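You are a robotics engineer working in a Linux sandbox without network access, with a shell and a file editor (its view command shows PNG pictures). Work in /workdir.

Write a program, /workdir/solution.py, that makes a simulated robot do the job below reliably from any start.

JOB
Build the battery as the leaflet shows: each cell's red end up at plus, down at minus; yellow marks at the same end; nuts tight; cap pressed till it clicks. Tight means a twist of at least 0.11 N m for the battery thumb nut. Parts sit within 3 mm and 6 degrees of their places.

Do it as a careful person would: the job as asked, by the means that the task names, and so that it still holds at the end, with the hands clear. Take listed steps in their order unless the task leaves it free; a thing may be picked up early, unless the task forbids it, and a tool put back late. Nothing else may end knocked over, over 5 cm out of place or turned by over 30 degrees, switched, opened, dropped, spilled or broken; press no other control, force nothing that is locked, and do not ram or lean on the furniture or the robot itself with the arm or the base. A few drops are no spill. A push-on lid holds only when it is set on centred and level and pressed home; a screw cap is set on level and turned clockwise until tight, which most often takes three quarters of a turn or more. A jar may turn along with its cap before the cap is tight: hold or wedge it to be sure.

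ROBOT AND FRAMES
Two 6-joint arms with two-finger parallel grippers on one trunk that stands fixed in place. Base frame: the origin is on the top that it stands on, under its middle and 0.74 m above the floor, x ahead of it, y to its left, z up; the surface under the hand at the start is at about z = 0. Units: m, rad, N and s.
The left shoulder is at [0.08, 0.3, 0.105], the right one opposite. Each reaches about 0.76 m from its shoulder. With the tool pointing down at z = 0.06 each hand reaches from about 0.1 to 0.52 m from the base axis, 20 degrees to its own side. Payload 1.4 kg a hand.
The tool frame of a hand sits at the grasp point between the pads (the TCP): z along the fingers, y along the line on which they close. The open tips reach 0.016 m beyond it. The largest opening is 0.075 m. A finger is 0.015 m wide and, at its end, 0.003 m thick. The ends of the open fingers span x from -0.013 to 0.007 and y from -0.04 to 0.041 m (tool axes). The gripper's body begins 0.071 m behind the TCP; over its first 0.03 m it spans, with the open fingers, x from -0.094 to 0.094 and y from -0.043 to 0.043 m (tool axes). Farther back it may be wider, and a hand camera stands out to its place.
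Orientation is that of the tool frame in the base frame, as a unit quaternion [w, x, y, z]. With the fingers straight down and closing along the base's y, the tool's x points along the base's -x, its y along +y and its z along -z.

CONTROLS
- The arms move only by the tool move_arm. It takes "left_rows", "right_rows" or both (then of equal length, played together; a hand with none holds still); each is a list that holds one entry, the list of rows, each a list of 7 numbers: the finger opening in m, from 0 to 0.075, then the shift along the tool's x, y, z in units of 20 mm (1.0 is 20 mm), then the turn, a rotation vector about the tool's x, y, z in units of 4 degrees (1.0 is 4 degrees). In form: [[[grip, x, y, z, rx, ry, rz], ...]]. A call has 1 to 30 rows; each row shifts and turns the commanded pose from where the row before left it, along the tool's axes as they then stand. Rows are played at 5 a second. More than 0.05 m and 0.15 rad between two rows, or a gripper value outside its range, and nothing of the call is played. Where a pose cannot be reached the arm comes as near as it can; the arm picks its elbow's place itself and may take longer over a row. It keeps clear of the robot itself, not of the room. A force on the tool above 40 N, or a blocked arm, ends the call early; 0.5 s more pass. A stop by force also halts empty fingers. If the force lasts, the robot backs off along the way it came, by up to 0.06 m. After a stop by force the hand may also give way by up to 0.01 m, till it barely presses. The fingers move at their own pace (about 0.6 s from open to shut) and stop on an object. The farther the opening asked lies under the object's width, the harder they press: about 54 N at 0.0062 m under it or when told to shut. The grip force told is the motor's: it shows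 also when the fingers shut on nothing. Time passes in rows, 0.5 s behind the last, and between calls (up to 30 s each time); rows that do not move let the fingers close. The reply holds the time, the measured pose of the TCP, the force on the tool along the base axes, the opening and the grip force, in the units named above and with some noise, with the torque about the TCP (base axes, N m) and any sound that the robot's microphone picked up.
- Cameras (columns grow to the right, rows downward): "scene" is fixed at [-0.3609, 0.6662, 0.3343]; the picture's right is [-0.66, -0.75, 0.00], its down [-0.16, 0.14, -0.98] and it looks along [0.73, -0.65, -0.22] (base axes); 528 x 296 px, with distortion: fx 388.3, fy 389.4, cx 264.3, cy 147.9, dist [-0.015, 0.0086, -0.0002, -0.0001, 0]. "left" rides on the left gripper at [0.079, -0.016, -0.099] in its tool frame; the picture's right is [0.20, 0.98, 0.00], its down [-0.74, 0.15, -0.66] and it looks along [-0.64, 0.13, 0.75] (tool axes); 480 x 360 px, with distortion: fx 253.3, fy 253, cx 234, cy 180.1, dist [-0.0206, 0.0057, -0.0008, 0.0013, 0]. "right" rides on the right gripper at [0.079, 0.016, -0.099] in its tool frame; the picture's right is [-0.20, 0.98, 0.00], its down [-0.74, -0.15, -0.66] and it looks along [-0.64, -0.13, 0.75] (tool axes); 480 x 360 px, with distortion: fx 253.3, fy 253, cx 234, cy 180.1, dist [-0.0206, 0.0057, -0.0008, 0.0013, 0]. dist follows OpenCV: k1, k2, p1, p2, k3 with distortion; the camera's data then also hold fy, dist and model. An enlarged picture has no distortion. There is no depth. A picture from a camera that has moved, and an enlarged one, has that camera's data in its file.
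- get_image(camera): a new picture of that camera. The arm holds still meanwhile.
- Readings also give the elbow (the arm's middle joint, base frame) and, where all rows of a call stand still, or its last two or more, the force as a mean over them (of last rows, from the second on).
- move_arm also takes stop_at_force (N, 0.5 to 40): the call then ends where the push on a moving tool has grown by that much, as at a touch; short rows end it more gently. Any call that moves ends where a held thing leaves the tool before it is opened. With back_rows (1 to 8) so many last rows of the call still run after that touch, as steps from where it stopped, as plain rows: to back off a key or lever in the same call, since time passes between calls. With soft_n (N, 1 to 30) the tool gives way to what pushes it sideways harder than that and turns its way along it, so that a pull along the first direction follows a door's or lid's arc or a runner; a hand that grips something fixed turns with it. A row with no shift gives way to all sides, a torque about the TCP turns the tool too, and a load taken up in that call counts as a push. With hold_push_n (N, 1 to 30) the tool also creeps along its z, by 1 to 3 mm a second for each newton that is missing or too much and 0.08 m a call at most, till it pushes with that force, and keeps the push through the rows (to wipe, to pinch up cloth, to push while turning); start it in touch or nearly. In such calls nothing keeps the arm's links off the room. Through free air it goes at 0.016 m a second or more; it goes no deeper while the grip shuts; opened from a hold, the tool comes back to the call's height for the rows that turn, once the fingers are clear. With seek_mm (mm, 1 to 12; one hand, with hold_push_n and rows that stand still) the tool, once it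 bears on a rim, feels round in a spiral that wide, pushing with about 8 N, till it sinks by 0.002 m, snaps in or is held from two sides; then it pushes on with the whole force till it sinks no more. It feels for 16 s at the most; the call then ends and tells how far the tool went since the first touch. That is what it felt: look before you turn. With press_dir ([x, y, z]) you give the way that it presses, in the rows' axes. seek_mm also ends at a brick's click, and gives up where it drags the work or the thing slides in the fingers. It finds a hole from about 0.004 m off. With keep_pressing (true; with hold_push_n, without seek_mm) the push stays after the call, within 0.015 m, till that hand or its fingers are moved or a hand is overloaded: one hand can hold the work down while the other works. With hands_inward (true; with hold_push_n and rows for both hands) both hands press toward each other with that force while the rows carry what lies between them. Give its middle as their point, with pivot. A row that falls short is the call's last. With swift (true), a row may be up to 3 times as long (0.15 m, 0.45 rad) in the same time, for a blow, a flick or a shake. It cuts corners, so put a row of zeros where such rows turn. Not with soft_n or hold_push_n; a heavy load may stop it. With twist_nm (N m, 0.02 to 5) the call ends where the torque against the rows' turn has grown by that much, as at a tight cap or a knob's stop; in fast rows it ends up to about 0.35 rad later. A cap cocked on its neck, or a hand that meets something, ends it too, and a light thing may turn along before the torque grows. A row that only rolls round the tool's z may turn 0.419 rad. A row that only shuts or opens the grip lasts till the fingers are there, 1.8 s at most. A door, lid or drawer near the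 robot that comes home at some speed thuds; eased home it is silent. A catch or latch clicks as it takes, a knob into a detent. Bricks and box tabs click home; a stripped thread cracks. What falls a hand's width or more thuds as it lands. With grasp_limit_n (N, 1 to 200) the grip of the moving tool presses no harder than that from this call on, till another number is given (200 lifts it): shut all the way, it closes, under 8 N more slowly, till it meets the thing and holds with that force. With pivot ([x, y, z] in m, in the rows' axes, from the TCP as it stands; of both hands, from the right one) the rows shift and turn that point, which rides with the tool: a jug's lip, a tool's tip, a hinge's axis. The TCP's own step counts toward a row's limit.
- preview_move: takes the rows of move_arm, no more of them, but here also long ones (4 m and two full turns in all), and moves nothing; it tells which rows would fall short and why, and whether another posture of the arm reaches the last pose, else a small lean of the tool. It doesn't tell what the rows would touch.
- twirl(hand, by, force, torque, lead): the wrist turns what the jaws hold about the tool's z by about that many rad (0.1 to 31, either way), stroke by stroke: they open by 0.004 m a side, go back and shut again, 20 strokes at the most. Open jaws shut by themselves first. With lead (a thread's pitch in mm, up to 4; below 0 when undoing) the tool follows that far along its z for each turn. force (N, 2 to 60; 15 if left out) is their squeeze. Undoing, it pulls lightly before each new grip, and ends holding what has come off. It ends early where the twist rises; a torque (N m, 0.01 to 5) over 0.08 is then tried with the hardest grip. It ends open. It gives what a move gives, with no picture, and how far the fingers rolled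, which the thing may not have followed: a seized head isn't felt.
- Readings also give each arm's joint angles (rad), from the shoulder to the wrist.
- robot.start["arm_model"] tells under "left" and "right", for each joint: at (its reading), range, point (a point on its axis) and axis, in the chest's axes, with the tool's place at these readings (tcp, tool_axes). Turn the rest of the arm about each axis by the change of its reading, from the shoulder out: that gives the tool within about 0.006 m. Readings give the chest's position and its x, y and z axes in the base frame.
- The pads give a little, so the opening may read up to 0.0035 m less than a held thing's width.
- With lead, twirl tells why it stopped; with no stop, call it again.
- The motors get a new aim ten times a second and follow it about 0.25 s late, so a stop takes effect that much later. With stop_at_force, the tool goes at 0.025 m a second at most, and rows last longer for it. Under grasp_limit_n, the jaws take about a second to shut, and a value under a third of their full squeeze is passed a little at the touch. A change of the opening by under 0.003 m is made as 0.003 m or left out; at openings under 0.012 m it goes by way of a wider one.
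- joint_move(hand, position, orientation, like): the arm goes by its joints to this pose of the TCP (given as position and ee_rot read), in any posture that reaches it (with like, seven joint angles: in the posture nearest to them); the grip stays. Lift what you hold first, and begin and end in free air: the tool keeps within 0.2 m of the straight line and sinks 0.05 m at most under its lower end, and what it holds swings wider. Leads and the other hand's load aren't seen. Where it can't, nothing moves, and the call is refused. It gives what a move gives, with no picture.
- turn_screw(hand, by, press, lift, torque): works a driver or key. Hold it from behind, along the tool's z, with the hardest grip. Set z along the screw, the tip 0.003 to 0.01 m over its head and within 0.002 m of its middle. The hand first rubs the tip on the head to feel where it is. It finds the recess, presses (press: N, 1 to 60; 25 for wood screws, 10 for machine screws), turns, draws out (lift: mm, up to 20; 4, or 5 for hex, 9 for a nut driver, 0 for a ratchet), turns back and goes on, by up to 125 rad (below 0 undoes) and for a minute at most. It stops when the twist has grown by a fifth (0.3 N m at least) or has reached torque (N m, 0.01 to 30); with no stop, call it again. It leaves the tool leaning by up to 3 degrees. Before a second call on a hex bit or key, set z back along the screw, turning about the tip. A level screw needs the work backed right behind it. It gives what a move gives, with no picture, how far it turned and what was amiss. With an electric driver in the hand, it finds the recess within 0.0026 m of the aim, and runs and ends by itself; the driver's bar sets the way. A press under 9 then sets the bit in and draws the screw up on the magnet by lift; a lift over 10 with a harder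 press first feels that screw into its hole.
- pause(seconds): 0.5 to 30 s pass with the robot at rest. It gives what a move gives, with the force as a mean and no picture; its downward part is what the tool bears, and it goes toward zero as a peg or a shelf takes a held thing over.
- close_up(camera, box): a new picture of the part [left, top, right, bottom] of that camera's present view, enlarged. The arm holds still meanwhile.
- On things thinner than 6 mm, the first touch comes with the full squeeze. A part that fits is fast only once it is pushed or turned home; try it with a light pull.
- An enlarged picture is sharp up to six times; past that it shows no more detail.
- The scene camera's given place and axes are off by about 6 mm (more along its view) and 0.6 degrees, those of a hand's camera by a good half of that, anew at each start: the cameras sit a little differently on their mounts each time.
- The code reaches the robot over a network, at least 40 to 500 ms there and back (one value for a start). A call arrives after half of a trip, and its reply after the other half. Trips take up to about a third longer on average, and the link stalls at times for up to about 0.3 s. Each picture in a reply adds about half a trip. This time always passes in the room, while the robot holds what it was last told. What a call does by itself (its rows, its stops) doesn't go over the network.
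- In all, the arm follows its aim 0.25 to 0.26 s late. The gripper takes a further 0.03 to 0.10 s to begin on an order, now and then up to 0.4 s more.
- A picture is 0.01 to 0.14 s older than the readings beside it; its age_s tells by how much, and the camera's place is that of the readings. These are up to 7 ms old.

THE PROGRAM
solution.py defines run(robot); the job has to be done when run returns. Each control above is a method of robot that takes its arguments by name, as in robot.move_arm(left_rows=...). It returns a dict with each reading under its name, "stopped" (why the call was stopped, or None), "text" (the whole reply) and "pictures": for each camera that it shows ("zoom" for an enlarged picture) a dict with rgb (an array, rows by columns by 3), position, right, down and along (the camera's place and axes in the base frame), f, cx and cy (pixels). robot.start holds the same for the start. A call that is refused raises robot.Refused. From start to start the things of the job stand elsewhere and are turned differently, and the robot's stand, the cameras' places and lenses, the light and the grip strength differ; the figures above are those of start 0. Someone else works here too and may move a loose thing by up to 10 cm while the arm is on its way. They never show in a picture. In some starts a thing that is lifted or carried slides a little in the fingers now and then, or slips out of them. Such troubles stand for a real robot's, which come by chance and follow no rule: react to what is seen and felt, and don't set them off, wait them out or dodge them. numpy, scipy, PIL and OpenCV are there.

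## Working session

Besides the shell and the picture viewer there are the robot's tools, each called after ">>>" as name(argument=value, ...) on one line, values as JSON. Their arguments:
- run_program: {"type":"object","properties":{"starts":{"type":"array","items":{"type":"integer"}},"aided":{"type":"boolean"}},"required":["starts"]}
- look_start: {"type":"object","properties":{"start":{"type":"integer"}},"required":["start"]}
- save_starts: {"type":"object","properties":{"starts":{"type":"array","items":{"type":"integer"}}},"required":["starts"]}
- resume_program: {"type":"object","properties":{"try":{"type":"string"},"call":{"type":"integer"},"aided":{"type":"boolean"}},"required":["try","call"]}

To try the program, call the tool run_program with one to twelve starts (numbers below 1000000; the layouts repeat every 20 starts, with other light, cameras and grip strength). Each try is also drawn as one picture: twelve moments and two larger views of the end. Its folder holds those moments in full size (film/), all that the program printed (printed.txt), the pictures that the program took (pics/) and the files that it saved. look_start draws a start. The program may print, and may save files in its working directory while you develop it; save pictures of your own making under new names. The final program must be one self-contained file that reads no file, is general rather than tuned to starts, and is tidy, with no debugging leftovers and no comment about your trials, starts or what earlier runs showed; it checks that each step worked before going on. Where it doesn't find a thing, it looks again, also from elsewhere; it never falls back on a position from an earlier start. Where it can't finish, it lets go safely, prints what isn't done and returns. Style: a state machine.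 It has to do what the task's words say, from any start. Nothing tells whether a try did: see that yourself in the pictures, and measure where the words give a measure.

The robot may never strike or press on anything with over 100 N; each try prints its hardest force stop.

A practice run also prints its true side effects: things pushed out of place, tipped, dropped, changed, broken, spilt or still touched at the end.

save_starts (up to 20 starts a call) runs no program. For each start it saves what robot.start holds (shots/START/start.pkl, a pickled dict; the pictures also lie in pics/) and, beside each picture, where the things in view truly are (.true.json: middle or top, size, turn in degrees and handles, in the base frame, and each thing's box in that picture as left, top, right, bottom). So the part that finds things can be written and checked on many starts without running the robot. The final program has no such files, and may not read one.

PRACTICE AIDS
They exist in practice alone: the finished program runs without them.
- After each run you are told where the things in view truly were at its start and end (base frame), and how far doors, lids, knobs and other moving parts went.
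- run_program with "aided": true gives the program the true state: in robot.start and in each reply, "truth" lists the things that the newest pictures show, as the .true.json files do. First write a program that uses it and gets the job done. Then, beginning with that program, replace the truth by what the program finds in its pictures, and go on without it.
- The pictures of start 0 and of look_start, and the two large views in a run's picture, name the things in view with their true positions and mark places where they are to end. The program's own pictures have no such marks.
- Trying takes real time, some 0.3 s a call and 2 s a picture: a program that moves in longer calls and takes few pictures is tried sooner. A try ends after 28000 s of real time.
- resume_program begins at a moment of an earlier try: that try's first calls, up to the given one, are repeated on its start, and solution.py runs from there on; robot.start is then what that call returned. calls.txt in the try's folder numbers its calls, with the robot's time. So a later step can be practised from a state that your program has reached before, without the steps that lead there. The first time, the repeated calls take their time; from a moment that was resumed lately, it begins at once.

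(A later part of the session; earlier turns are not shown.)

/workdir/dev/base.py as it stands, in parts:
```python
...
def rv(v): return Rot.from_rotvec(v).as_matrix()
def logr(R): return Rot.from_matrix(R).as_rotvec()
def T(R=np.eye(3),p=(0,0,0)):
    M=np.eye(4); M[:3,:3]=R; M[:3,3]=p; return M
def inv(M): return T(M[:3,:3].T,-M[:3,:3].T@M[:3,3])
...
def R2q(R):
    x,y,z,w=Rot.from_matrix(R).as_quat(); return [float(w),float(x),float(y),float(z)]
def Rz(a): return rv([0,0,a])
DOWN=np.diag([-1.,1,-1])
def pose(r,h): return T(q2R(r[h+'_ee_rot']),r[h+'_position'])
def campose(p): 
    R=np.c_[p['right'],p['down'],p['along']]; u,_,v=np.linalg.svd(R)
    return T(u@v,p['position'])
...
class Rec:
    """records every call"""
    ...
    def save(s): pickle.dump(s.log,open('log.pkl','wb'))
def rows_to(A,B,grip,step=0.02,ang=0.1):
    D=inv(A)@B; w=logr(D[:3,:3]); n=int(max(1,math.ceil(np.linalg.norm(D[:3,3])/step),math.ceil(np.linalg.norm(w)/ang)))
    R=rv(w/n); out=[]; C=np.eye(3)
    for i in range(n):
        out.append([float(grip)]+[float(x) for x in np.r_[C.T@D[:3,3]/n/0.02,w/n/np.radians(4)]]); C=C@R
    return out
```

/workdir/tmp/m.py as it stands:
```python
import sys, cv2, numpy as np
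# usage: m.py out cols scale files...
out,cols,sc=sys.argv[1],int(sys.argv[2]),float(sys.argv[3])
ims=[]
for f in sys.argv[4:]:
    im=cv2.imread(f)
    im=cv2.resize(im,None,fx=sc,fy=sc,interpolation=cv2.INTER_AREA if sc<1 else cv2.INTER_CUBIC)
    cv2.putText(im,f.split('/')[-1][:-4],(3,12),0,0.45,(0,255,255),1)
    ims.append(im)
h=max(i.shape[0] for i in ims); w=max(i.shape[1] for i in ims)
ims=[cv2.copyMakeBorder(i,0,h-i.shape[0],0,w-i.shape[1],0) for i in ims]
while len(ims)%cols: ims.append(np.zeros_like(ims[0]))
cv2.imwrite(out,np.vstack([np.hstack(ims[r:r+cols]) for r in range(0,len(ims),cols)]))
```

>>> run_program(starts=[5])

```text
start 5: the program ran to its end; ended at 10 s after 15 calls; force stops 0; side effects: none; picture: runs/004_start5/film.png
truly, at the start (base frame, m): cell cradle middle [0.295, 0.123, 0.048], turned -22.0 degrees; round cell middle [0.238, 0.408, 0.039], turned 106.0 degrees; round cell middle [0.348, 0.384, 0.039], turned 123.0 degrees; round cell middle [0.242, 0.343, 0.039], turned 129.0 degrees; round cell middle [0.332, 0.345, 0.039], turned -90.0 degrees; round cell middle [0.248, 0.298, 0.039], turned -112.0 degrees; round cell middle [0.332, 0.288, 0.039], turned -90.0 degrees; link bar middle [0.142, -0.229, 0.005], turned 21.0 degrees; link bar middle [0.268, -0.198, 0.009], turned -90.0 degrees; top holder middle [0.272, -0.08, 0.011], turned -90.0 degrees; terminal block middle [0.322, -0.178, 0.015], turned -90.0 degrees; battery cover middle [0.362, -0.08, 0.009], turned -90.0 degrees; battery thumb nut middle [0.38, -0.178, 0.01], turned -90.0 degrees; battery thumb nut middle [0.419, -0.265, 0.008], turned 15.0 degrees; dust cap middle [0.382, -0.229, 0.011], turned 81.0 degrees; cell tray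 middle [0.294, 0.345, 0.01], turned -90.0 degrees
truly, at the end (base frame, m): cell cradle middle [0.295, 0.123, 0.048], turned -22.0 degrees; round cell middle [0.238, 0.408, 0.039], turned 106.0 degrees; round cell middle [0.348, 0.384, 0.039], turned 123.0 degrees; round cell middle [0.242, 0.343, 0.039], turned 129.0 degrees; round cell middle [0.332, 0.345, 0.039], turned -90.0 degrees; round cell middle [0.248, 0.298, 0.039], turned -112.0 degrees; round cell middle [0.332, 0.288, 0.039], turned -90.0 degrees; link bar middle [0.142, -0.229, 0.005], turned 21.0 degrees; link bar middle [0.268, -0.198, 0.009], turned -90.0 degrees; top holder middle [0.272, -0.08, 0.011], turned -90.0 degrees; terminal block middle [0.322, -0.178, 0.015], turned -90.0 degrees; battery cover middle [0.362, -0.08, 0.009], turned -90.0 degrees; battery thumb nut middle [0.38, -0.178, 0.01], turned -90.0 degrees; battery thumb nut middle [0.419, -0.265, 0.008], turned 15.0 degrees; dust cap middle [0.382, -0.229, 0.011], turned 81.0 degrees; cell tray middle [0.294, 0.345, 0.01], turned -90.0 degrees
.281, 1.431, 1.569, 0.009]
right_elbow: [0.198, -0.2989, 0.3409]
left joints allow a turn about the tool's z of: [1.396, -2.967]
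chest position: [0.0001, 0.0, 0.105]
chest axes: [[1.0, 0.0, 0.0], [0.0, 1.0, 0.0], [0.0, 0.0, 1.0]] []
t: 7.7
left_position: [0.2502, 0.4994, 0.1302]
left_ee_rot: [0.001, -0.706, 0.708, 0.0]
left_contact_force: [0.2, -0.6, -0.4]
left_mean force: [0.81, 0.47, 0.24]
left_torque: [0.03, -0.03, -0.03]
left_finger_gap: 0.0743
left_grip_force: 0.1
left_joint angles: [-0.908, 0.138, 0.0, 1.656, 1.346, 1.571, 0.66]
left_elbow: [0.095, 0.3437, 0.3669]
right_position: [0.3975, -0.2973, 0.1189]
right_ee_rot: [-0.018, 0.002, 1.0, 0.001]
right_contact_force: [0.1, 0.3, -0.1]
right_mean force: [0.0, 0.27, -0.06]
right_torque: [0.03, -0.01, -0.02]
right_finger_gap: 0.075
right_grip_force: 0.2
right_joint angles: [0.005, 0.464, 0.0, 1.281, 1.431, 1.569, 0.009]
right_elbow: [0.198, -0.2989, 0.3409]
left joints allow a turn about the tool's z of: [2.967, -1.396]
chest position: [0.0001, 0.0, 0.105]
chest axes: [[1.0, 0.0, 0.0], [0.0, 1.0, 0.0], [0.0, 0.0, 1.0]] []
t: 10.1
left_position: [0.25, 0.4996, 0.1302]
left_ee_rot: [0.001, -0.706, 0.708, 0.0]
left_contact_force: [1.0, -0.7, -0.7]
left_mean force: [-0.61, -1.68, -0.9]
left_torque: [0.03, -0.02, 0.0]
left_finger_gap: 0.0
left_grip_force: 40.3
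left_joint angles: [-0.908, 0.138, 0.0, 1.656, 1.346, 1.571, 0.66]
left_elbow: [0.095, 0.3437, 0.3669]
right_position: [0.3975, -0.2973, 0.1189]
right_ee_rot: [-0.018, 0.002, 1.0, 0.001]
right_contact_force: [-0.4, 0.5, 0.3]
right_mean force: [0.01, 0.02, -0.21]
right_torque: [0.01, 0.01, -0.04]
right_finger_gap: 0.075
right_grip_force: 0.3
right_joint angles: [0.005, 0.464, 0.0, 1.281, 1.431, 1.569, 0.009]
right_elbow: [0.198, -0.2989, 0.3409]
left joints allow a turn about the tool's z of: [2.967, -1.396]
chest position: [0.0001, 0.0, 0.105]
chest axes: [[1.0, 0.0, 0.0], [0.0, 1.0, 0.0], [0.0, 0.0, 1.0]] []
taken ['stopped', 'text', 'taken', 'pictures']
2.97 times; it has an f, cx and cy of its own ['stopped', 'text', '2.97 times; it has an f, cx and cy of its own', 'pictures']
{'stopped': None, 'text': 'left hand would fall short: row 1 (row 1: joint 4 at its end (1 is at the shoulder); short by 0.155 m and 0.0 rad; no clear posture reaches the last pose from here)', 'left hand would fall short': 'row 1 (row 1: joint 4 at its end (1 is at the shoulder); short by 0.155 m and 0.0 rad; no clear posture reaches the last pose from here)', 'pictures': {}}
```

```bash
cd /workdir; d=runs/004_start5; ls $d/pics | grep png; cat $d/calls.txt | cut -c1-150; python3 tmp/m.py tmp/a.png 3 1 $(ls $d/pics/*.png | tail -6)
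```

```text
000_left.png
000_right.png
000_scene.png
003_zoom.png
006_zoom.png
010_zoom.png
013_zoom.png
014_left.png
015_zoom.png
1 1.2 s joint_move
2 2.4 s move_arm
3 2.4 s close_up
4 3.2 s joint_move
5 4.8 s move_arm
6 4.9 s close_up
7 6.1 s joint_move
8 7.7 s move_arm
9 7.8 s close_up
10 8.5 s joint_move
11 10.1 s move_arm
12 10.2 s close_up
13 10.2 s get_image
14 10.3 s close_up
15 10.4 s preview_move
```

View /workdir/tmp/a.png

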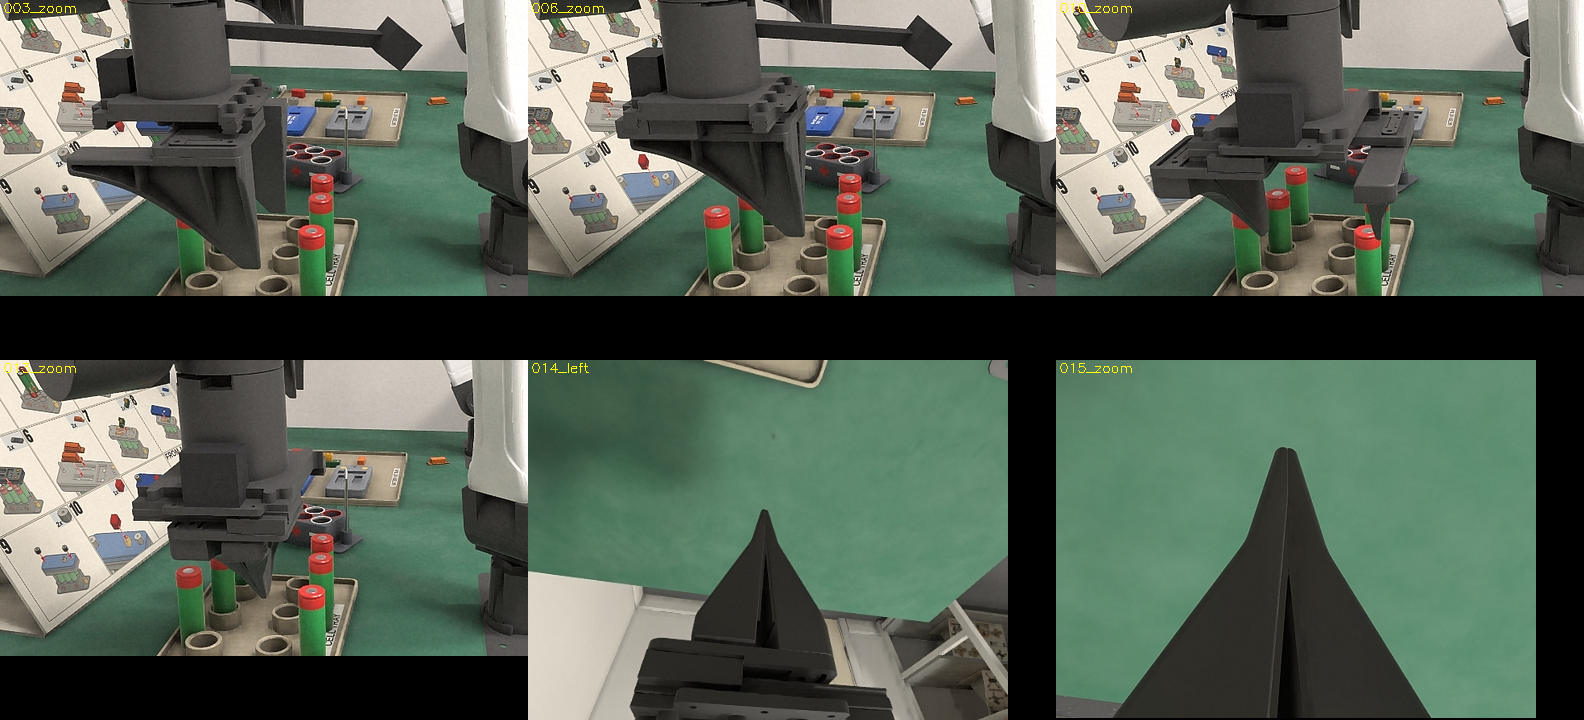

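```bash
cd /workdir; cat >> dev/base.py <<'E'
def proj(pic,P):
    C=inv(campose(pic)); p=np.atleast_2d(P)@C[:3,:3].T+C[:3,3]
    return np.c_[pic['f']*p[:,0]/p[:,2]+pic['cx'],pic.get('fy',pic['f'])*p[:,1]/p[:,2]+pic['cy']]
def zoom_at(robot,cam,pic,P,w):
    u,v=proj(pic,P)[0]
    H,W=pic['rgb'].shape[:2]; h=w*H/W
    u=np.clip(u,w/2,W-w/2); v=np.clip(v,h/2,H-h/2)
    return robot.close_up(camera=cam,box=[int(u-w/2),int(v-h/2),int(u+w/2),int(v+h/2)])['pictures']['zoom']
np.set_printoptions(precision=4,suppress=True,linewidth=160)
E
cat > dev/e2.py <<'E'
def run(robot):
    robot=Rec(robot)
    try:
        C=np.array([0.295,0.123,0.03])
        robot.joint_move(hand='left',position=[0.39,0.29,0.14],orientation=R2q(DOWN))
        for yaw,off,z in ((-0.6,0.04,0.14),(-0.6,0.0,0.14),(-1.9,0.05,0.14),(0.7,0.05,0.14),(-2.5,0.05,0.135),(1.2,0.02,0.135)):
            R=Rz(yaw)@DOWN
            P=np.r_[C[:2],z]-R[:,0]*off
            try: r=robot.joint_move(hand='left',position=P.tolist(),orientation=R2q(R))
            except robot.Refused as e: print('ref',e); continue
            D=inv(T(R,P))@pose(r,'left'); print('jm err',D[:3,3]*1000,np.degrees(logr(D[:3,:3])),r['left_joint angles'])
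            p=robot.get_image(camera='left')['pictures']['left']
            zoom_at(robot,'left',p,C,200)
        R=Rz(-0.6)@DOWN; P=np.r_[C[:2],0.135]-R[:,0]*0.04
        r=robot.joint_move(hand='left',position=P.tolist(),orientation=R2q(R)); A=T(R,P)
        for d in ([1,0,0],[1,0,0],[1,0,0],[-1,0,0],[-1,0,0],[-1,0,0],[0,1,0],[0,1,0],[0,-1,0],[0,-1,0],[0,0,1],[0,0,1],[0,0,-1],[0,0,-1],[0,0,0],[0,0,0],[20,0,0],[-20,0,0],[0,20,0],[0,-20,0],[0,0,20],[0,0,-20],[0,0,0]):
            B=A@T(p=np.array(d)/1000); t0=r['t']
            r=robot.move_arm(left_rows=[rows_to(A,B,0.075)]); A=B
            D=inv(A)@pose(r,'left'); print(d,D[:3,3]*1000,np.degrees(logr(D[:3,:3])).round(2),r['left_contact_force'],round(r['t']-t0,1))
        robot.joint_move(hand='left',position=[0.35,0.35,0.14],orientation=R2q(DOWN))
        for C,yaw in (([0.272,-0.08,0.018],0.7),([0.272,-0.08,0.018],2.0),([0.362,-0.08,0.014],0.7),([0.322,-0.178,0.014],0.5),([0.322,-0.178,0.014],-1.0),([0.268,-0.198,0.01],0.7),([0.268,-0.198,0.01],1.57),([0.38,-0.229,0.01],0.3),([0.38,-0.178,0.01],0.3),([0.419,-0.265,0.01],0.1)):
            C=np.array(C);R=Rz(yaw)@DOWN
            P=np.r_[C[:2],0.08]-R[:,0]*0.0
            try: r=robot.joint_move(hand='right',position=P.tolist(),orientation=R2q(R))
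            except robot.Refused as e: print('ref',e); continue
            p=robot.get_image(camera='right')['pictures']['right']
            zoom_at(robot,'right',p,C,220 if abs(C[1]+0.08)<0.01 else 110)
    finally: robot.save()
E
cat dev/base.py dev/e2.py > solution.py
```

```text
(no output)
```

>>> run_program(starts=[5])

```text
start 5: the program ran to its end; ended at 44 s after 74 calls; force stops 0; side effects: none; picture: runs/005_start5/film.png
truly, at the start (base frame, m): cell cradle middle [0.295, 0.123, 0.048], turned -22.0 degrees; round cell middle [0.238, 0.408, 0.039], turned 106.0 degrees; round cell middle [0.348, 0.384, 0.039], turned 123.0 degrees; round cell middle [0.242, 0.343, 0.039], turned 129.0 degrees; round cell middle [0.332, 0.345, 0.039], turned -90.0 degrees; round cell middle [0.248, 0.298, 0.039], turned -112.0 degrees; round cell middle [0.332, 0.288, 0.039], turned -90.0 degrees; link bar middle [0.142, -0.229, 0.005], turned 21.0 degrees; link bar middle [0.268, -0.198, 0.009], turned -90.0 degrees; top holder middle [0.272, -0.08, 0.011], turned -90.0 degrees; terminal block middle [0.322, -0.178, 0.015], turned -90.0 degrees; battery cover middle [0.362, -0.08, 0.009], turned -90.0 degrees; battery thumb nut middle [0.38, -0.178, 0.01], turned -90.0 degrees; battery thumb nut middle [0.419, -0.265, 0.008], turned 15.0 degrees; dust cap middle [0.382, -0.229, 0.011], turned 81.0 degrees; cell tray middle [0.294, 0.345, 0.01], turned -90.0 degrees
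truly, at the end (base frame, m): cell cradle middle [0.295, 0.123, 0.048], turned -22.0 degrees; round cell middle [0.238, 0.408, 0.039], turned 106.0 degrees; round cell middle [0.348, 0.384, 0.039], turned 123.0 degrees; round cell middle [0.242, 0.343, 0.039], turned 129.0 degrees; round cell middle [0.332, 0.345, 0.039], turned -90.0 degrees; round cell middle [0.248, 0.298, 0.039], turned -112.0 degrees; round cell middle [0.332, 0.288, 0.039], turned -90.0 degrees; link bar middle [0.142, -0.229, 0.005], turned 21.0 degrees; link bar middle [0.268, -0.198, 0.009], turned -90.0 degrees; top holder middle [0.272, -0.08, 0.011], turned -90.0 degrees; terminal block middle [0.322, -0.178, 0.015], turned -90.0 degrees; battery cover middle [0.362, -0.08, 0.009], turned -90.0 degrees; battery thumb nut middle [0.38, -0.178, 0.01], turned -90.0 degrees; battery thumb nut middle [0.419, -0.265, 0.008], turned 15.0 degrees; dust cap middle [0.382, -0.229, 0.011], turned 81.0 degrees; cell tray middle [0.294, 0.345, 0.01], turned -90.0 degrees
jm err [-1.8561 -0.0803 -0.3   ] [ 0.4117 -0.6069 -0.0794] [0.632, 0.421, 0.0, 1.25, 1.461, 1.564, 0.035]
jm err [-0.8818  0.4821  0.5   ] [0.1434 0.0756 0.0639] [0.637, 0.26, 0.0, 1.473, 1.41, 1.567, 0.035]
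jm err [0.1667 0.7509 1.2   ] [ 0.1864  0.1333 -0.0572] [0.913, 0.251, 0.0, 1.487, 1.407, 1.569, -0.986]
jm err [-1.108  -0.9475  1.6   ] [-0.3228 -0.1178  0.1213] [0.363, 0.225, 0.0, 1.52, 1.4, 1.574, 1.061]
jm err [0.4026 1.3947 0.2   ] [ 0.181  -0.1813 -0.4354] [0.967, 0.049, 0.0, 1.735, 1.36, 1.567, -1.525]
jm err [ 0.5471 -0.9131 -0.1   ] [0.0946 0.0647 0.1037] [0.428, 0.044, 0.0, 1.74, 1.354, 1.569, 1.627]
[1, 0, 0] [-0.7798 -0.4103 -1.2   ] [ 0.01 -0.36 -0.19] [-0.2, 1.3, 0.7] 0.7
[1, 0, 0] [-0.9415  0.1066 -0.3   ] [-0.14 -0.08 -0.19] [0.5, -0.5, 0.2] 0.8
[1, 0, 0] [-1.7199  0.0762 -0.3   ] [-0.14 -0.08 -0.19] [1.5, -0.2, 0.4] 0.7
[-1, 0, 0] [-0.6939 -0.0628  0.5   ] [-0.11  0.03 -0.19] [-2.5, 3.0, -2.1] 0.8
[-1, 0, 0] [ 0.3887 -0.1192  0.3   ] [-0.11  0.03 -0.19] [-1.2, 0.1, -0.9] 0.8
[-1, 0, 0] [ 0.6111 -0.1931 -0.2   ] [-0.03 -0.11 -0.19] [-0.5, 1.0, -0.4] 0.7
[0, 1, 0] [ 0.0595 -0.9368 -0.7   ] [-0.07 -0.22 -0.19] [-1.5, 1.3, -0.8] 0.8
[0, 1, 0] [-0.0709 -1.2419 -0.5   ] [-0.14 -0.08 -0.3 ] [-0.8, 0.9, -0.4] 0.7
[0, -1, 0] [-0.0709 -0.2419 -0.5   ] [-0.07 -0.22 -0.3 ] [-0.8, -0.2, -0.6] 0.8
[0, -1, 0] [-0.0839 -0.3234 -0.5   ] [-0.07 -0.22 -0.08] [-0.8, 0.7, 0.1] 0.8
[0, 0, 1] [ 0.4504  0.2804 -0.7   ] [-0.14 -0.08 -0.19] [1.2, -1.0, 0.4] 0.7
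[0, 0, 1] [ 0.6241  0.8885 -0.3   ] [ 0.03  0.11 -0.3 ] [-6.6, 3.2, -2.7] 0.8
[0, 0, -1] [0.5069 0.3629 0.3   ] [ 0.    0.   -0.19] [0.2, 1.2, 0.1] 0.7
[0, 0, -1] [0.8674 0.3586 1.2   ] [ 0.03  0.11 -0.19] [-0.5, 0.9, -0.7] 0.8
[0, 0, 0] [0.7849 0.415  1.2   ] [ 0.03  0.11 -0.19] [-0.7, 0.4, -0.7] 0.7
[0, 0, 0] [0.7284 0.3325 1.2   ] [ 0.03  0.11 -0.19] [-0.6, 0.0, 0.0] 0.8
[20, 0, 0] [-1.1322  0.2813  0.4   ] [-0.04  0.25 -0.08] [4.1, -2.5, 1.8] 0.8
[-20, 0, 0] [ 0.837  0.137 -0.9  ] [-0.07 -0.22 -0.19] [-5.1, 3.1, -3.7] 0.7
[0, 20, 0] [ 0.532  -1.3587 -1.6   ] [-0.07 -0.22 -0.19] [-2.4, 2.1, -1.6] 1.0
[0, -20, 0] [ 0.0681  0.7842 -0.9   ] [-0.07 -0.22 -0.05] [1.5, 0.3, -0.2] 1.0
[0, 0, 20] [-0.8223  0.5453 -2.2   ] [-0.03 -0.11 -0.05] [1.6, -0.2, 0.9] 0.9
[0, 0, -20] [ 0.6763  0.6105 -0.8   ] [-0.03 -0.11 -0.05] [-1.8, 1.4, -0.5] 1.0
[0, 0, 0] [ 0.5373  0.5844 -0.7   ] [-0.03 -0.11 -0.05] [-0.8, 1.2, -0.9] 0.9
```

```bash
cd /workdir; d=runs/005_start5; python3 tmp/m.py tmp/a.png 3 1 $(ls $d/pics/*zoom.png | head -6);  python3 tmp/m.py tmp/b.png 4 1 $(ls $d/pics/*zoom.png | tail -n +7)
```

```text
(no output)
```

View /workdir/tmp/a.png

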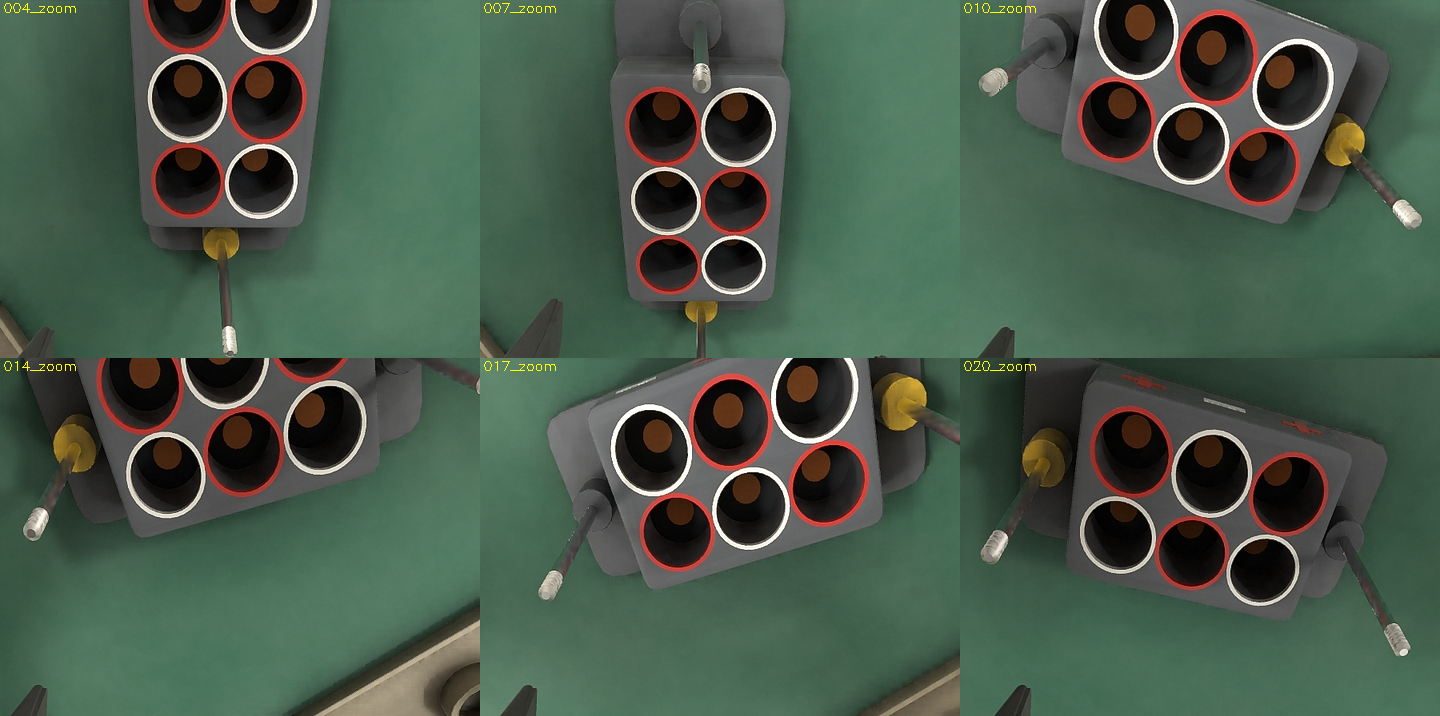

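View /workdir/tmp/b.png

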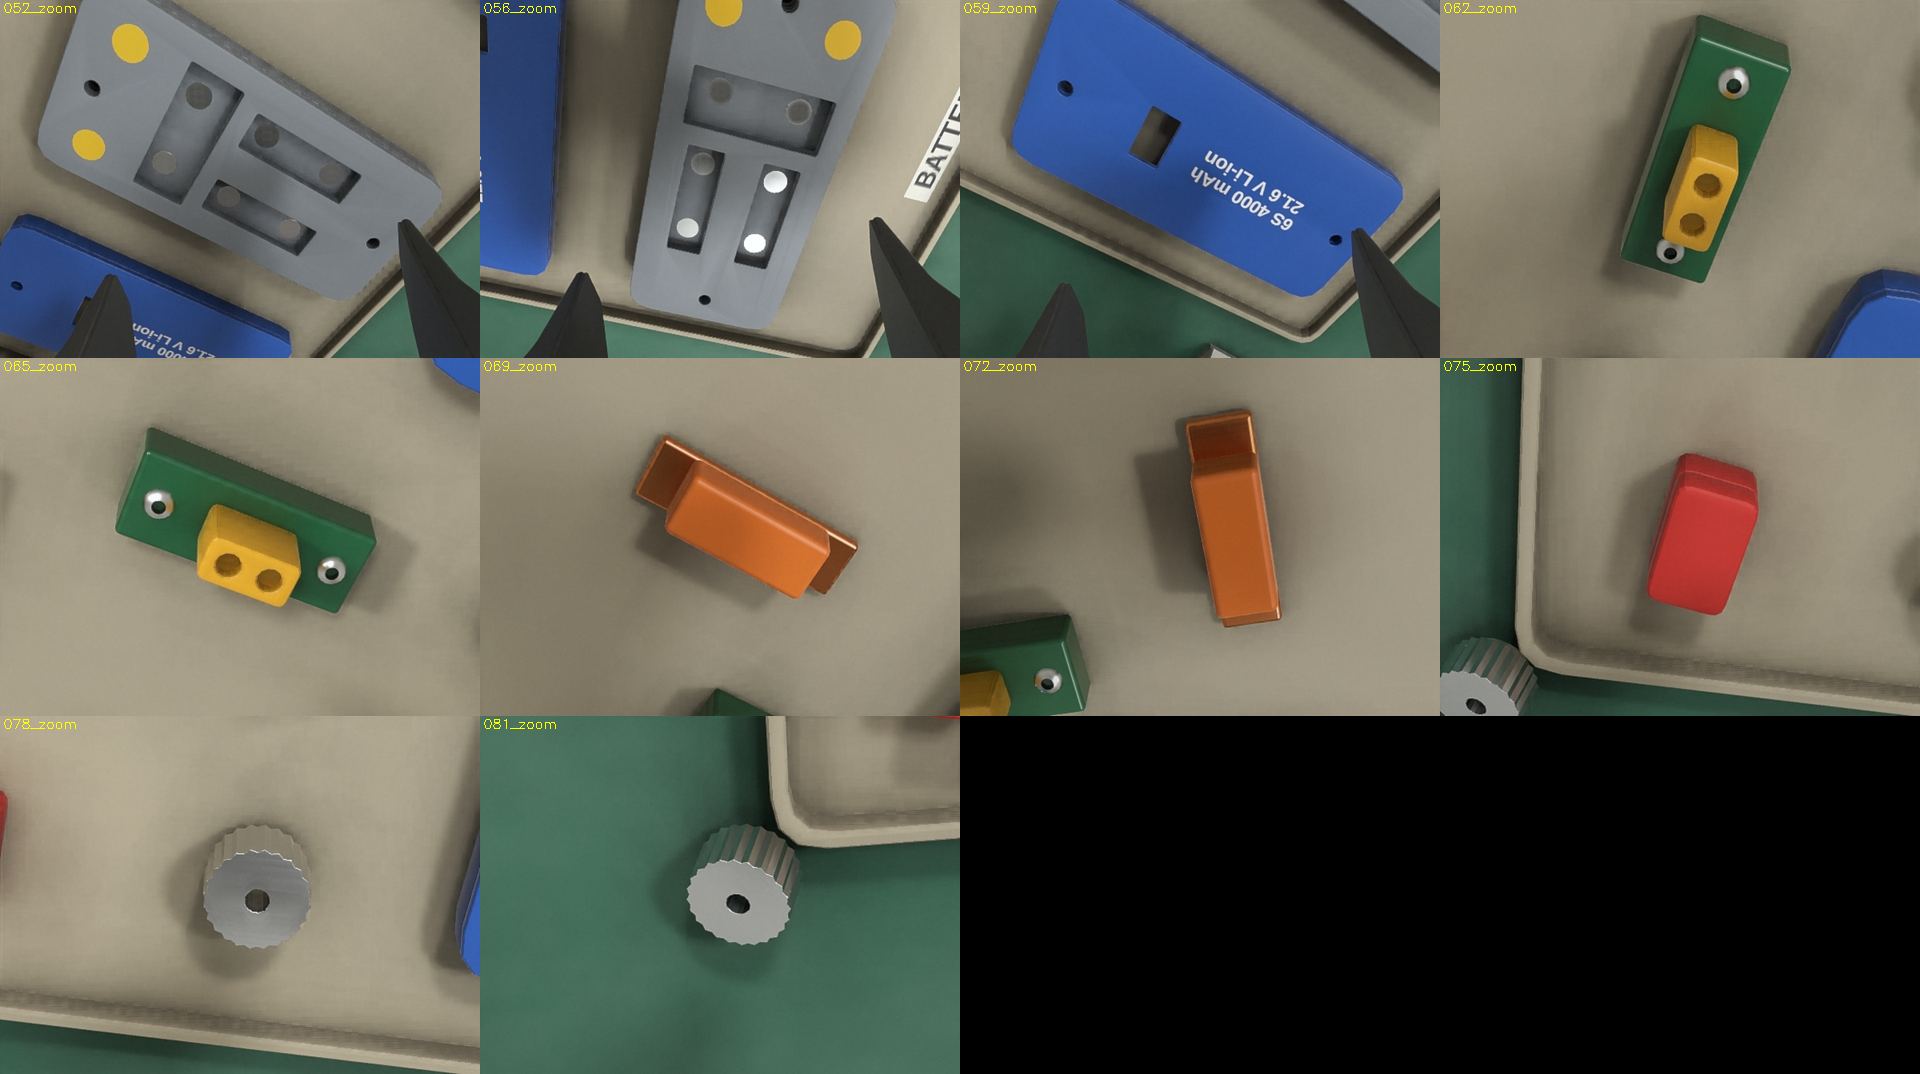

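```bash
cd /workdir; cat > dev/fit.py <<'E'
import sys; sys.path.insert(0,'/workdir/dev')
from base import *
from scipy.optimize import least_squares
class V:
    def __init__(s,pic):
        s.rgb=pic['rgb']; s.f=pic['f']; s.c=np.array([pic['cx'],pic['cy']]); s.pose=campose(pic)
        if 'dist' in pic:
            K=np.array([[pic['f'],0,pic['cx']],[0,pic['fy'],pic['cy']],[0,0,1]]);K2=K.copy();K2[1,1]=pic['f']
            s.rgb=cv2.undistort(s.rgb,K,np.array(pic['dist']),None,K2)
        s.log=np.log(cv2.GaussianBlur(s.rgb.astype(np.float32),(0,0),0.7)+20)
    def px(s,p): return s.f*p[...,:2]/p[...,2:]+s.c
def ap(M,P): return P@M[:3,:3].T+M[:3,3]
def circ(c,r,w,n=36,a0=0,a1=2*np.pi):
    a=a0+(np.arange(n)+.5)/n*(a1-a0); o=np.c_[np.cos(a),np.sin(a),0*a]
    return np.c_[np.array(c)+r*o,np.c_[-o[:,1],o[:,0],0*a],o,np.tile(w,(n,1))]
def seg(a,b,o,w,n=10,m=0.1):
    a=np.array(a,float);b=np.array(b,float);t=np.linspace(m,1-m,n)[:,None]
    return np.c_[a+t*(b-a),np.tile(np.r_[(b-a)/np.linalg.norm(b-a),o,w],(n,1))]
def rect(c,l,wd,w,n=10,m=0.15,sides=(0,1,2,3)):
    c=np.array(c,float);x=np.array([l/2,0,0]);y=np.array([0,wd/2,0])
    e=[seg(c+x-y,c+x+y,[1,0,0],w,n,m),seg(c-x+y,c+x+y,[0,1,0],w,n,m),seg(c-x-y,c-x+y,[-1,0,0],w,n,m),seg(c-x-y,c+x-y,[0,-1,0],w,n,m)]
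    return np.vstack([e[i] for i in sides])
def search(v,M,E,rng):
    P=ap(M,E[:,:3]); u=v.px(P); t=v.px(P+1e-4*E[:,3:6]@M[:3,:3].T)-u; o=v.px(P+1e-4*E[:,6:9]@M[:3,:3].T)-u
    n=np.c_[t[:,1],-t[:,0]]; n/=np.linalg.norm(n,axis=1)[:,None]+1e-12; n*=np.sign((n*o).sum(1))[:,None]
    k=np.arange(-rng-1,rng+1.01,0.5); q=(u[:,None]+k[None,:,None]*n[:,None]).astype(np.float32)
    S=cv2.remap(v.log,q[...,0],q[...,1],cv2.INTER_LINEAR,borderMode=cv2.BORDER_REPLICATE)
    c=(S*E[:,None,9:12]).sum(2); g=c[:,:-2]-c[:,2:]; kk=k[1:-1]
    g=np.where(np.isnan(E[:,9:10]),np.linalg.norm(S[:,:-2]-S[:,2:],axis=2),g)
    j=np.argmax(g[:,1:-1]*(1-0.3*(kk[1:-1]/rng)**2),1)+1; i=np.arange(len(E)); a,b,c=g[i,j-1],g[i,j],g[i,j+1]
    d=kk[j]+0.5*np.clip(0.5*(a-c)/np.minimum(a-2*b+c,-1e-6),-1,1)
    h,w=v.log.shape[:2]; ok=(b>0.025)&(u[:,0]>3)&(u[:,1]>3)&(u[:,0]<w-4)&(u[:,1]<h-4)
    return u+d[:,None]*n,n,ok
def dpose(M,x): return M@T(rv(x[3:6]),x[:3])
def calib(views,Ms,model,par,free,rngs=(8,5,3,2,2),prior=None):
    """joint fit of poses and shape"""
    par=dict(par)
    for rng in rngs:
        obs=[search(v,M,model(par,M),rng) for v,M in zip(views,Ms)]
        def res(x):
            p=dict(par); p.update({k:x[6*len(Ms)+i] for i,k in enumerate(free)}); out=[]
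            for i,(v,M,(u,n,ok)) in enumerate(zip(views,Ms,obs)):
                out.append((((v.px(ap(dpose(M,x[6*i:]),model(p,M)[:,:3]))-u)*n).sum(1))[ok])
                if prior: out.append(x[6*i+3:6*i+6]*prior)
            return np.concatenate(out)
        r=least_squares(res,np.r_[np.zeros(6*len(Ms)),[par[k] for k in free]],loss='cauchy',f_scale=max(0.5,rng/4),x_scale=1e-3,max_nfev=15)
        Ms=[dpose(M,r.x[6*i:]) for i,M in enumerate(Ms)]; par.update({k:r.x[6*len(Ms)+i] for i,k in enumerate(free)})
    print('n',len(r.fun),'med',np.median(np.abs(r.fun)).round(3),{k:round(par[k]*1000,2) for k in free})
    return Ms,par
def draw(v,M,E,sc=1):
    im=cv2.resize(v.rgb[:,:,::-1],None,fx=sc,fy=sc,interpolation=cv2.INTER_CUBIC)
    for u in v.px(ap(M,E[:,:3])): cv2.circle(im,tuple(int(round(x*4)) for x in (u+.5)*sc-.5),4,(255,255,0),-1,cv2.LINE_AA,2)
    return im
def pnp(v,P,U,M0):
    r=least_squares(lambda x:(v.px(ap(dpose(M0,x),np.array(P)))-U).ravel(),np.zeros(6)); return dpose(M0,r.x)
def loadlog(d): return pickle.load(open(d+'/log.pkl','rb'))
def tile(ims,cols):
    h=max(i.shape[0] for i in ims); w=max(i.shape[1] for i in ims)
    ims=[cv2.copyMakeBorder(i,0,h-i.shape[0],0,w-i.shape[1],0) for i in ims]
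    while len(ims)%cols: ims.append(np.zeros_like(ims[0]))
    return np.vstack([np.hstack(ims[r:r+cols]) for r in range(0,len(ims),cols)])
RED=np.array([1,-1,0.]);LUM=np.ones(3)/3;YEL=np.array([.5,.5,-1]);BLU=np.array([-1,0,1.]);GRN=np.array([-1,1,0.]);ANY=np.full(3,np.nan)
def side(c,r,z0,z1,w,M,n=10):
    cam=inv(M)[:3,3]; d=cam[:2]-c; L=np.linalg.norm(d); a=np.arctan2(d[1],d[0]); b=np.arccos(min(1,r/L)); out=[]
    for s in(-1,1):
        o=np.array([np.cos(a+s*b),np.sin(a+s*b),0]); p=np.r_[c,0]+r*o
        out.append(seg(p+[0,0,z0],p+[0,0,z1],o,w,n,0))
    return np.vstack(out)
E
cat > tmp/c1.py <<'E'
import sys; sys.path.insert(0,'dev')
from fit import *
L=loadlog('runs/005_start5')
Z=[];last=None
for n,k,r in L:
    if 'left_position' in r: last=r
    if n=='close_up': Z.append((V(r['pictures']['zoom']),last))
W=T(Rz(np.radians(-22)),[0.295,0.123,0])
pts={0:[None,None,(187,98),(267,98),(187,181),(261,181),None,(230,348)],
1:[(182,126),(259,126),(186,201),(255,201),(189,264),(254,264),(221,84),None],
2:[(156,119),(176,35),(232,143),(258,57),(304,167),(334,83),(30,85),(453,220)],
3:[(324,68),None,(243,95),None,(165,117),None,None,(33,172)],
4:[(197,172),(171,91),(270,150),(250,62),(347,125),(335,35),(68,233),None],
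5:[(330,135),(303,211),(252,114),(232,195),(171,93),(158,177),(442,292),(30,195)]}
pts[3]=[None,(324,68),None,(243,95),(140,22),(165,117),None,(33,172)]
par=dict(px=.026,py=.026,zt=.028,ro=.0128,ri=.0112,rod=.053,rr=.002,bl=.084,bw=.058,zc=.02,rc=.006,ztip=.095,zf=.004,rf=.005)
def model(p,M):
    E=[]
    for i in(-1,0,1):
        for j in(-1,1):
            red=(i==0)==(j>0); c=[i*p['px'],j*p['py']/2,p['zt']]; w=RED if red else LUM
            E+=[circ(c,p['ro'],w),circ(c,p['ri'],-w)]
    for s in(-1,1): E.append(side(np.array([s*p['rod'],0]),p['rr'],.088,.094,LUM,M))
    E.append(side(np.array([p['rod'],0]),p['rr'],.04,.08,-GRN,M))
    E.append(side(np.array([-p['rod'],0]),p['rr'],.05,.08,-GRN,M))
    E.append(circ([p['rod'],0,p['zc']],p['rc'],YEL))
    return np.vstack(E)
Ms=[]
for i in range(6):
    v=Z[i][0]; P=[[a*.026,b*.013,.028] for a in(-1,0,1) for b in(-1,1)]+[[-.053,0,.095],[.053,0,.095]]
    k=[j for j in range(8) if pts[i][j]]
    Ms.append(pnp(v,[P[j] for j in k],np.array([pts[i][j] for j in k]),inv(v.pose)@W))
vs=[z[0] for z in Z[:6]]
Ms,par=calib(vs,Ms,model,par,['py','ro','ri','rod','rr','zc','rc'])
for (v,r),M in zip(Z,Ms):
    Ct=W@inv(M); H=pose(r,'left'); Ht=Ct@inv(v.pose)@H
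    print('cam',(Ct[:3,3]-v.pose[:3,3])*1000,'tcp',(Ht[:3,3]-H[:3,3])*1000,'rot base',np.degrees(logr(Ht[:3,:3]@H[:3,:3].T)).round(2),'tool',np.degrees(logr(H[:3,:3].T@Ht[:3,:3])).round(2))
cv2.imwrite('tmp/a.png',tile([draw(v,M,model(par,M)) for v,M in zip(vs,Ms)],3))
pickle.dump((Ms,par),open('tmp/c1.pkl','wb'))
E
python3 tmp/c1.py
```

```text
n 2867 med 0.27 {'py': np.float64(25.98), 'ro': np.float64(12.98), 'ri': np.float64(11.12), 'rod': np.float64(54.26), 'rr': np.float64(2.11), 'zc': np.float64(15.09), 'rc': np.float64(7.6)}
cam [-7.7437 -0.3686  6.2183] tcp [-6.395   4.8348  5.7424] rot base [ 1.81 -0.33  1.57] tool [-1.7   0.74 -1.55]
cam [-7.4122  1.114   7.1171] tcp [-6.6918  6.8099  6.0825] rot base [1.96 0.07 1.73] tool [-1.58  1.16 -1.74]
cam [-1.8493  8.7514  8.6388] tcp [ 1.1449 12.14    5.7965] rot base [ 2.06 -0.43  1.66] tool [ 0.26  2.08 -1.67]
cam [ 1.0768 -6.7227  3.385 ] tcp [-1.7026 -2.4739  4.8962] rot base [1.7  0.55 1.57] tool [-1.66 -0.66 -1.57]
cam [ 1.968  10.4108  8.4355] tcp [ 5.5927 12.2521  5.4851] rot base [ 2.1  -0.87  2.04] tool [ 1.14  1.96 -2.05]
cam [ 2.876  -7.7913  1.2103] tcp [ 0.3885 -3.9936  4.0498] rot base [2.03 0.26 1.44] tool [-0.98 -1.8  -1.43]
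```

View /workdir/tmp/a.png

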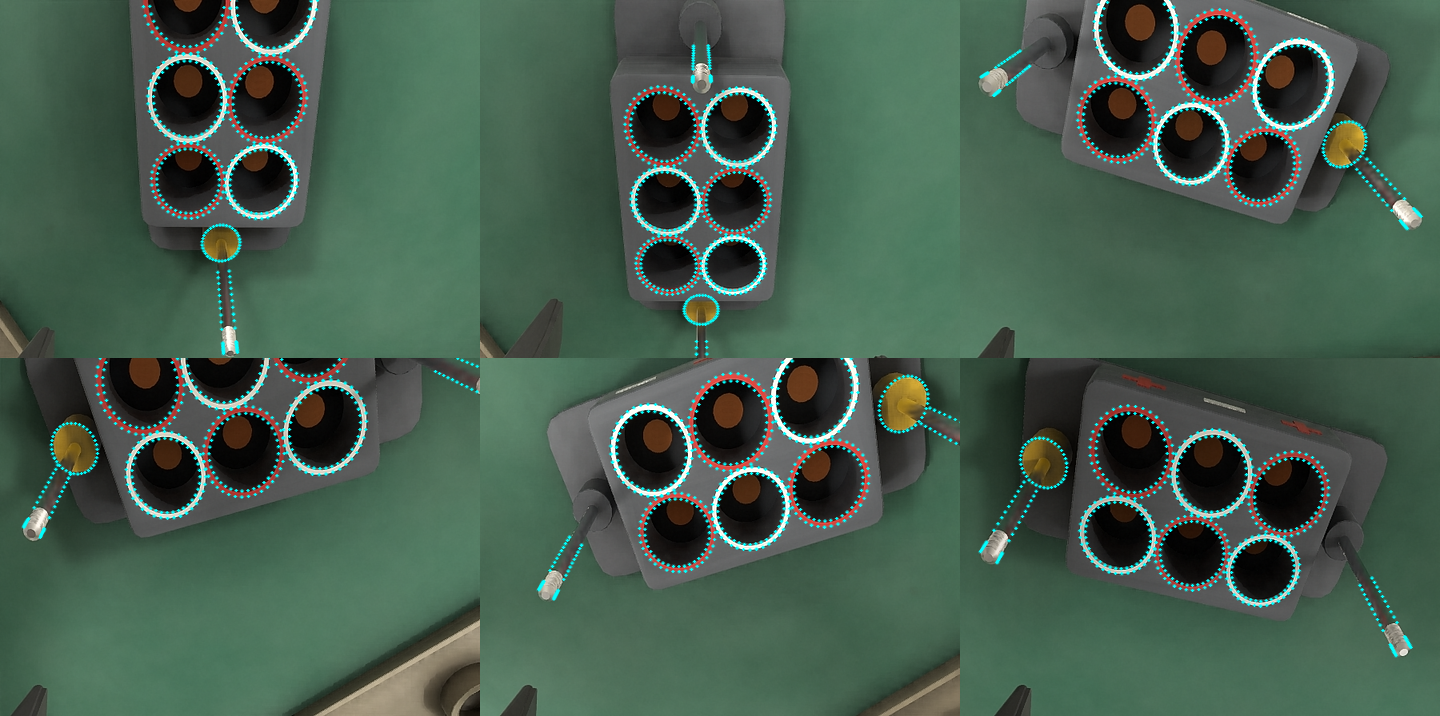

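```bash
cd /workdir; cat > tmp/c2.py <<'E'
import sys; sys.path.insert(0,'dev')
from fit import *
L=loadlog('runs/005_start5')
Z=[];last=None
for n,k,r in L:
    if 'left_position' in r: last=r
    if n=='close_up': Z.append((V(r['pictures']['zoom']),last))
Z=Z[6:]; ims=[]
def rep(z,M,W):
    v,r=z; Ct=W@inv(M); H=pose(r,'right'); Ht=Ct@inv(v.pose)@H
    print('   cam',(Ct[:3,3]-v.pose[:3,3]).round(4)*1000,'rot base',np.degrees(logr(Ht[:3,:3]@H[:3,:3].T)).round(2))
# holder: frame origin at top face centre, +x to yellow
par=dict(L=.124,W=.058,rod=.052,rh=.0024,yx=.047,yy=.0165,yr=.005,tx=.025,tl=.017,tw=.043,bx=-.0125,by=.0125,bl=.039,bw=.012)
def holder(p,M):
    E=[rect([0,0,-.0005],p['L'],p['W'],BLU,14,.2)]
    for s in(-1,1):
        E+=[circ([s*p['rod'],0,0],p['rh'],-LUM,16),circ([p['yx'],s*p['yy'],0],p['yr'],YEL,24),rect([p['bx'],s*p['by'],0],p['bl'],p['bw'],-LUM,8)]
    E.append(rect([p['tx'],0,0],p['tl'],p['tw'],-LUM,8))
    return np.vstack(E)
W=T(Rz(-np.pi/2),[.272,-.08,.018])
P=[[.052,0,0],[-.052,0,0],[.047,.0165,0],[.047,-.0165,0]]
Ms=[pnp(Z[0][0],P,np.array([(92,88),(373,243),(88,145),(130,43)]),inv(Z[0][0].pose)@W),pnp(Z[1][0],P,np.array([(310,3),(225,300),(243,8),(363,40)]),inv(Z[1][0].pose)@W)]
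vs=[Z[0][0],Z[1][0]]
Ms,par=calib(vs,Ms,holder,par,[k for k in par if k not in('L',)],rngs=(10,8,5,3,2,2))
for z,M in zip(Z,Ms): rep(z,M,W); ims.append(draw(z[0],M,holder(par,M)))
par=dict(L=.124,W=.058,rod=.052,rh=.0024,wx=.025,wl=.010,ww=.018)
def cover(p,M):
    E=[rect([0,0,-.001],p['L'],p['W'],BLU,14,.2),rect([p['wx'],0,0],p['wl'],p['ww'],-BLU,8)]
    for s in(-1,1): E+=[circ([s*p['rod'],0,0],p['rh'],-LUM,16)]
    return np.vstack(E)
W=T(Rz(-np.pi/2),[.362,-.08,.014]); v=Z[2][0]
P=[[.052,0,0],[-.052,0,0],[.03,.009,0],[.02,-.009,0],[.02,.009,0],[.03,-.009,0]]
Ms=[pnp(v,P,np.array([(106,88),(376,240),(169,153),(221,122),(196,168),(195,106)]),inv(v.pose)@W)]
Ms,par=calib([v],Ms,cover,par,['rod','rh','wx','wl','ww'],rngs=(10,8,5,3,2,2)); rep(Z[2],Ms[0],W); ims.append(draw(v,Ms[0],cover(par,Ms[0])))
cv2.imwrite('tmp/a.png',tile(ims,3))
E
python3 tmp/c2.py
```

```text
n 413 med 0.174 {'W': np.float64(58.36), 'rod': np.float64(51.83), 'rh': np.float64(2.16), 'yx': np.float64(46.95), 'yy': np.float64(16.98), 'yr': np.float64(4.87), 'tx': np.float64(22.03), 'tl': np.float64(17.32), 'tw': np.float64(43.29), 'bx': np.float64(-12.32), 'by': np.float64(12.5), 'bl': np.float64(39.15), 'bw': np.float64(12.33)}
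   cam [-3.1 -4.6  1.1] rot base [ 0.19 -2.23  1.96]
   cam [3.9 1.4 6.8] rot base [-0.44 -1.48  1.85]
n 112 med 0.284 {'rod': np.float64(52.34), 'rh': np.float64(2.13), 'wx': np.float64(23.47), 'wl': np.float64(10.04), 'ww': np.float64(16.16)}
   cam [  5.2 -17.3  -1.8] rot base [ 3.91 -0.52  2.67]
```

View /workdir/tmp/a.png

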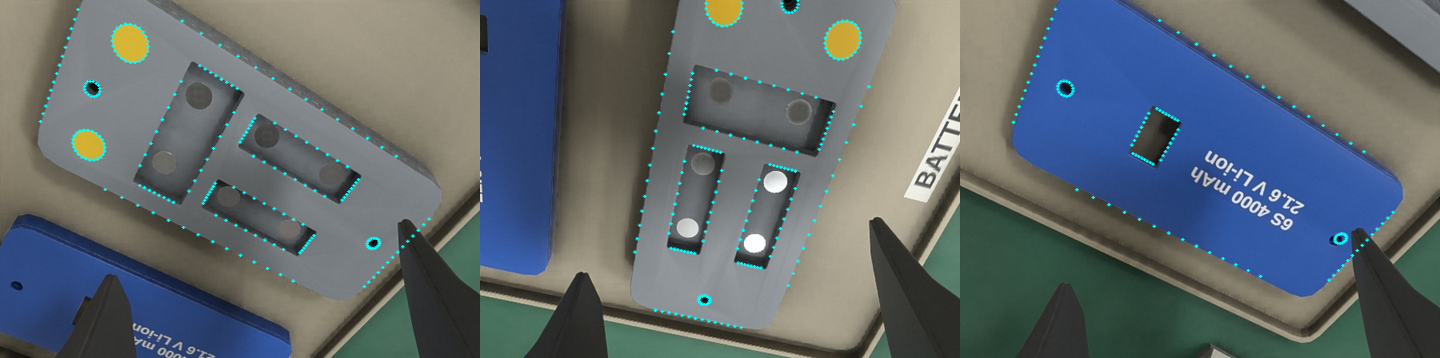

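```bash
cd /workdir; python3 - <<'E'
import pickle,cv2,numpy as np
ims=[]
for cam in('left','right'):
  for i in range(20):
    s=pickle.load(open(f'shots/{i}/start.pkl','rb'))
    im=cv2.resize(s['pictures'][cam]['rgb'][:220,:,::-1],None,fx=.62,fy=.62,interpolation=cv2.INTER_AREA)
    cv2.putText(im,str(i),(3,14),0,0.5,(0,255,255),1); ims.append(im)
cv2.imwrite('tmp/a.png',np.vstack([np.hstack(ims[r:r+5]) for r in range(0,40,5)]))
E
```

```text
(no output)
```

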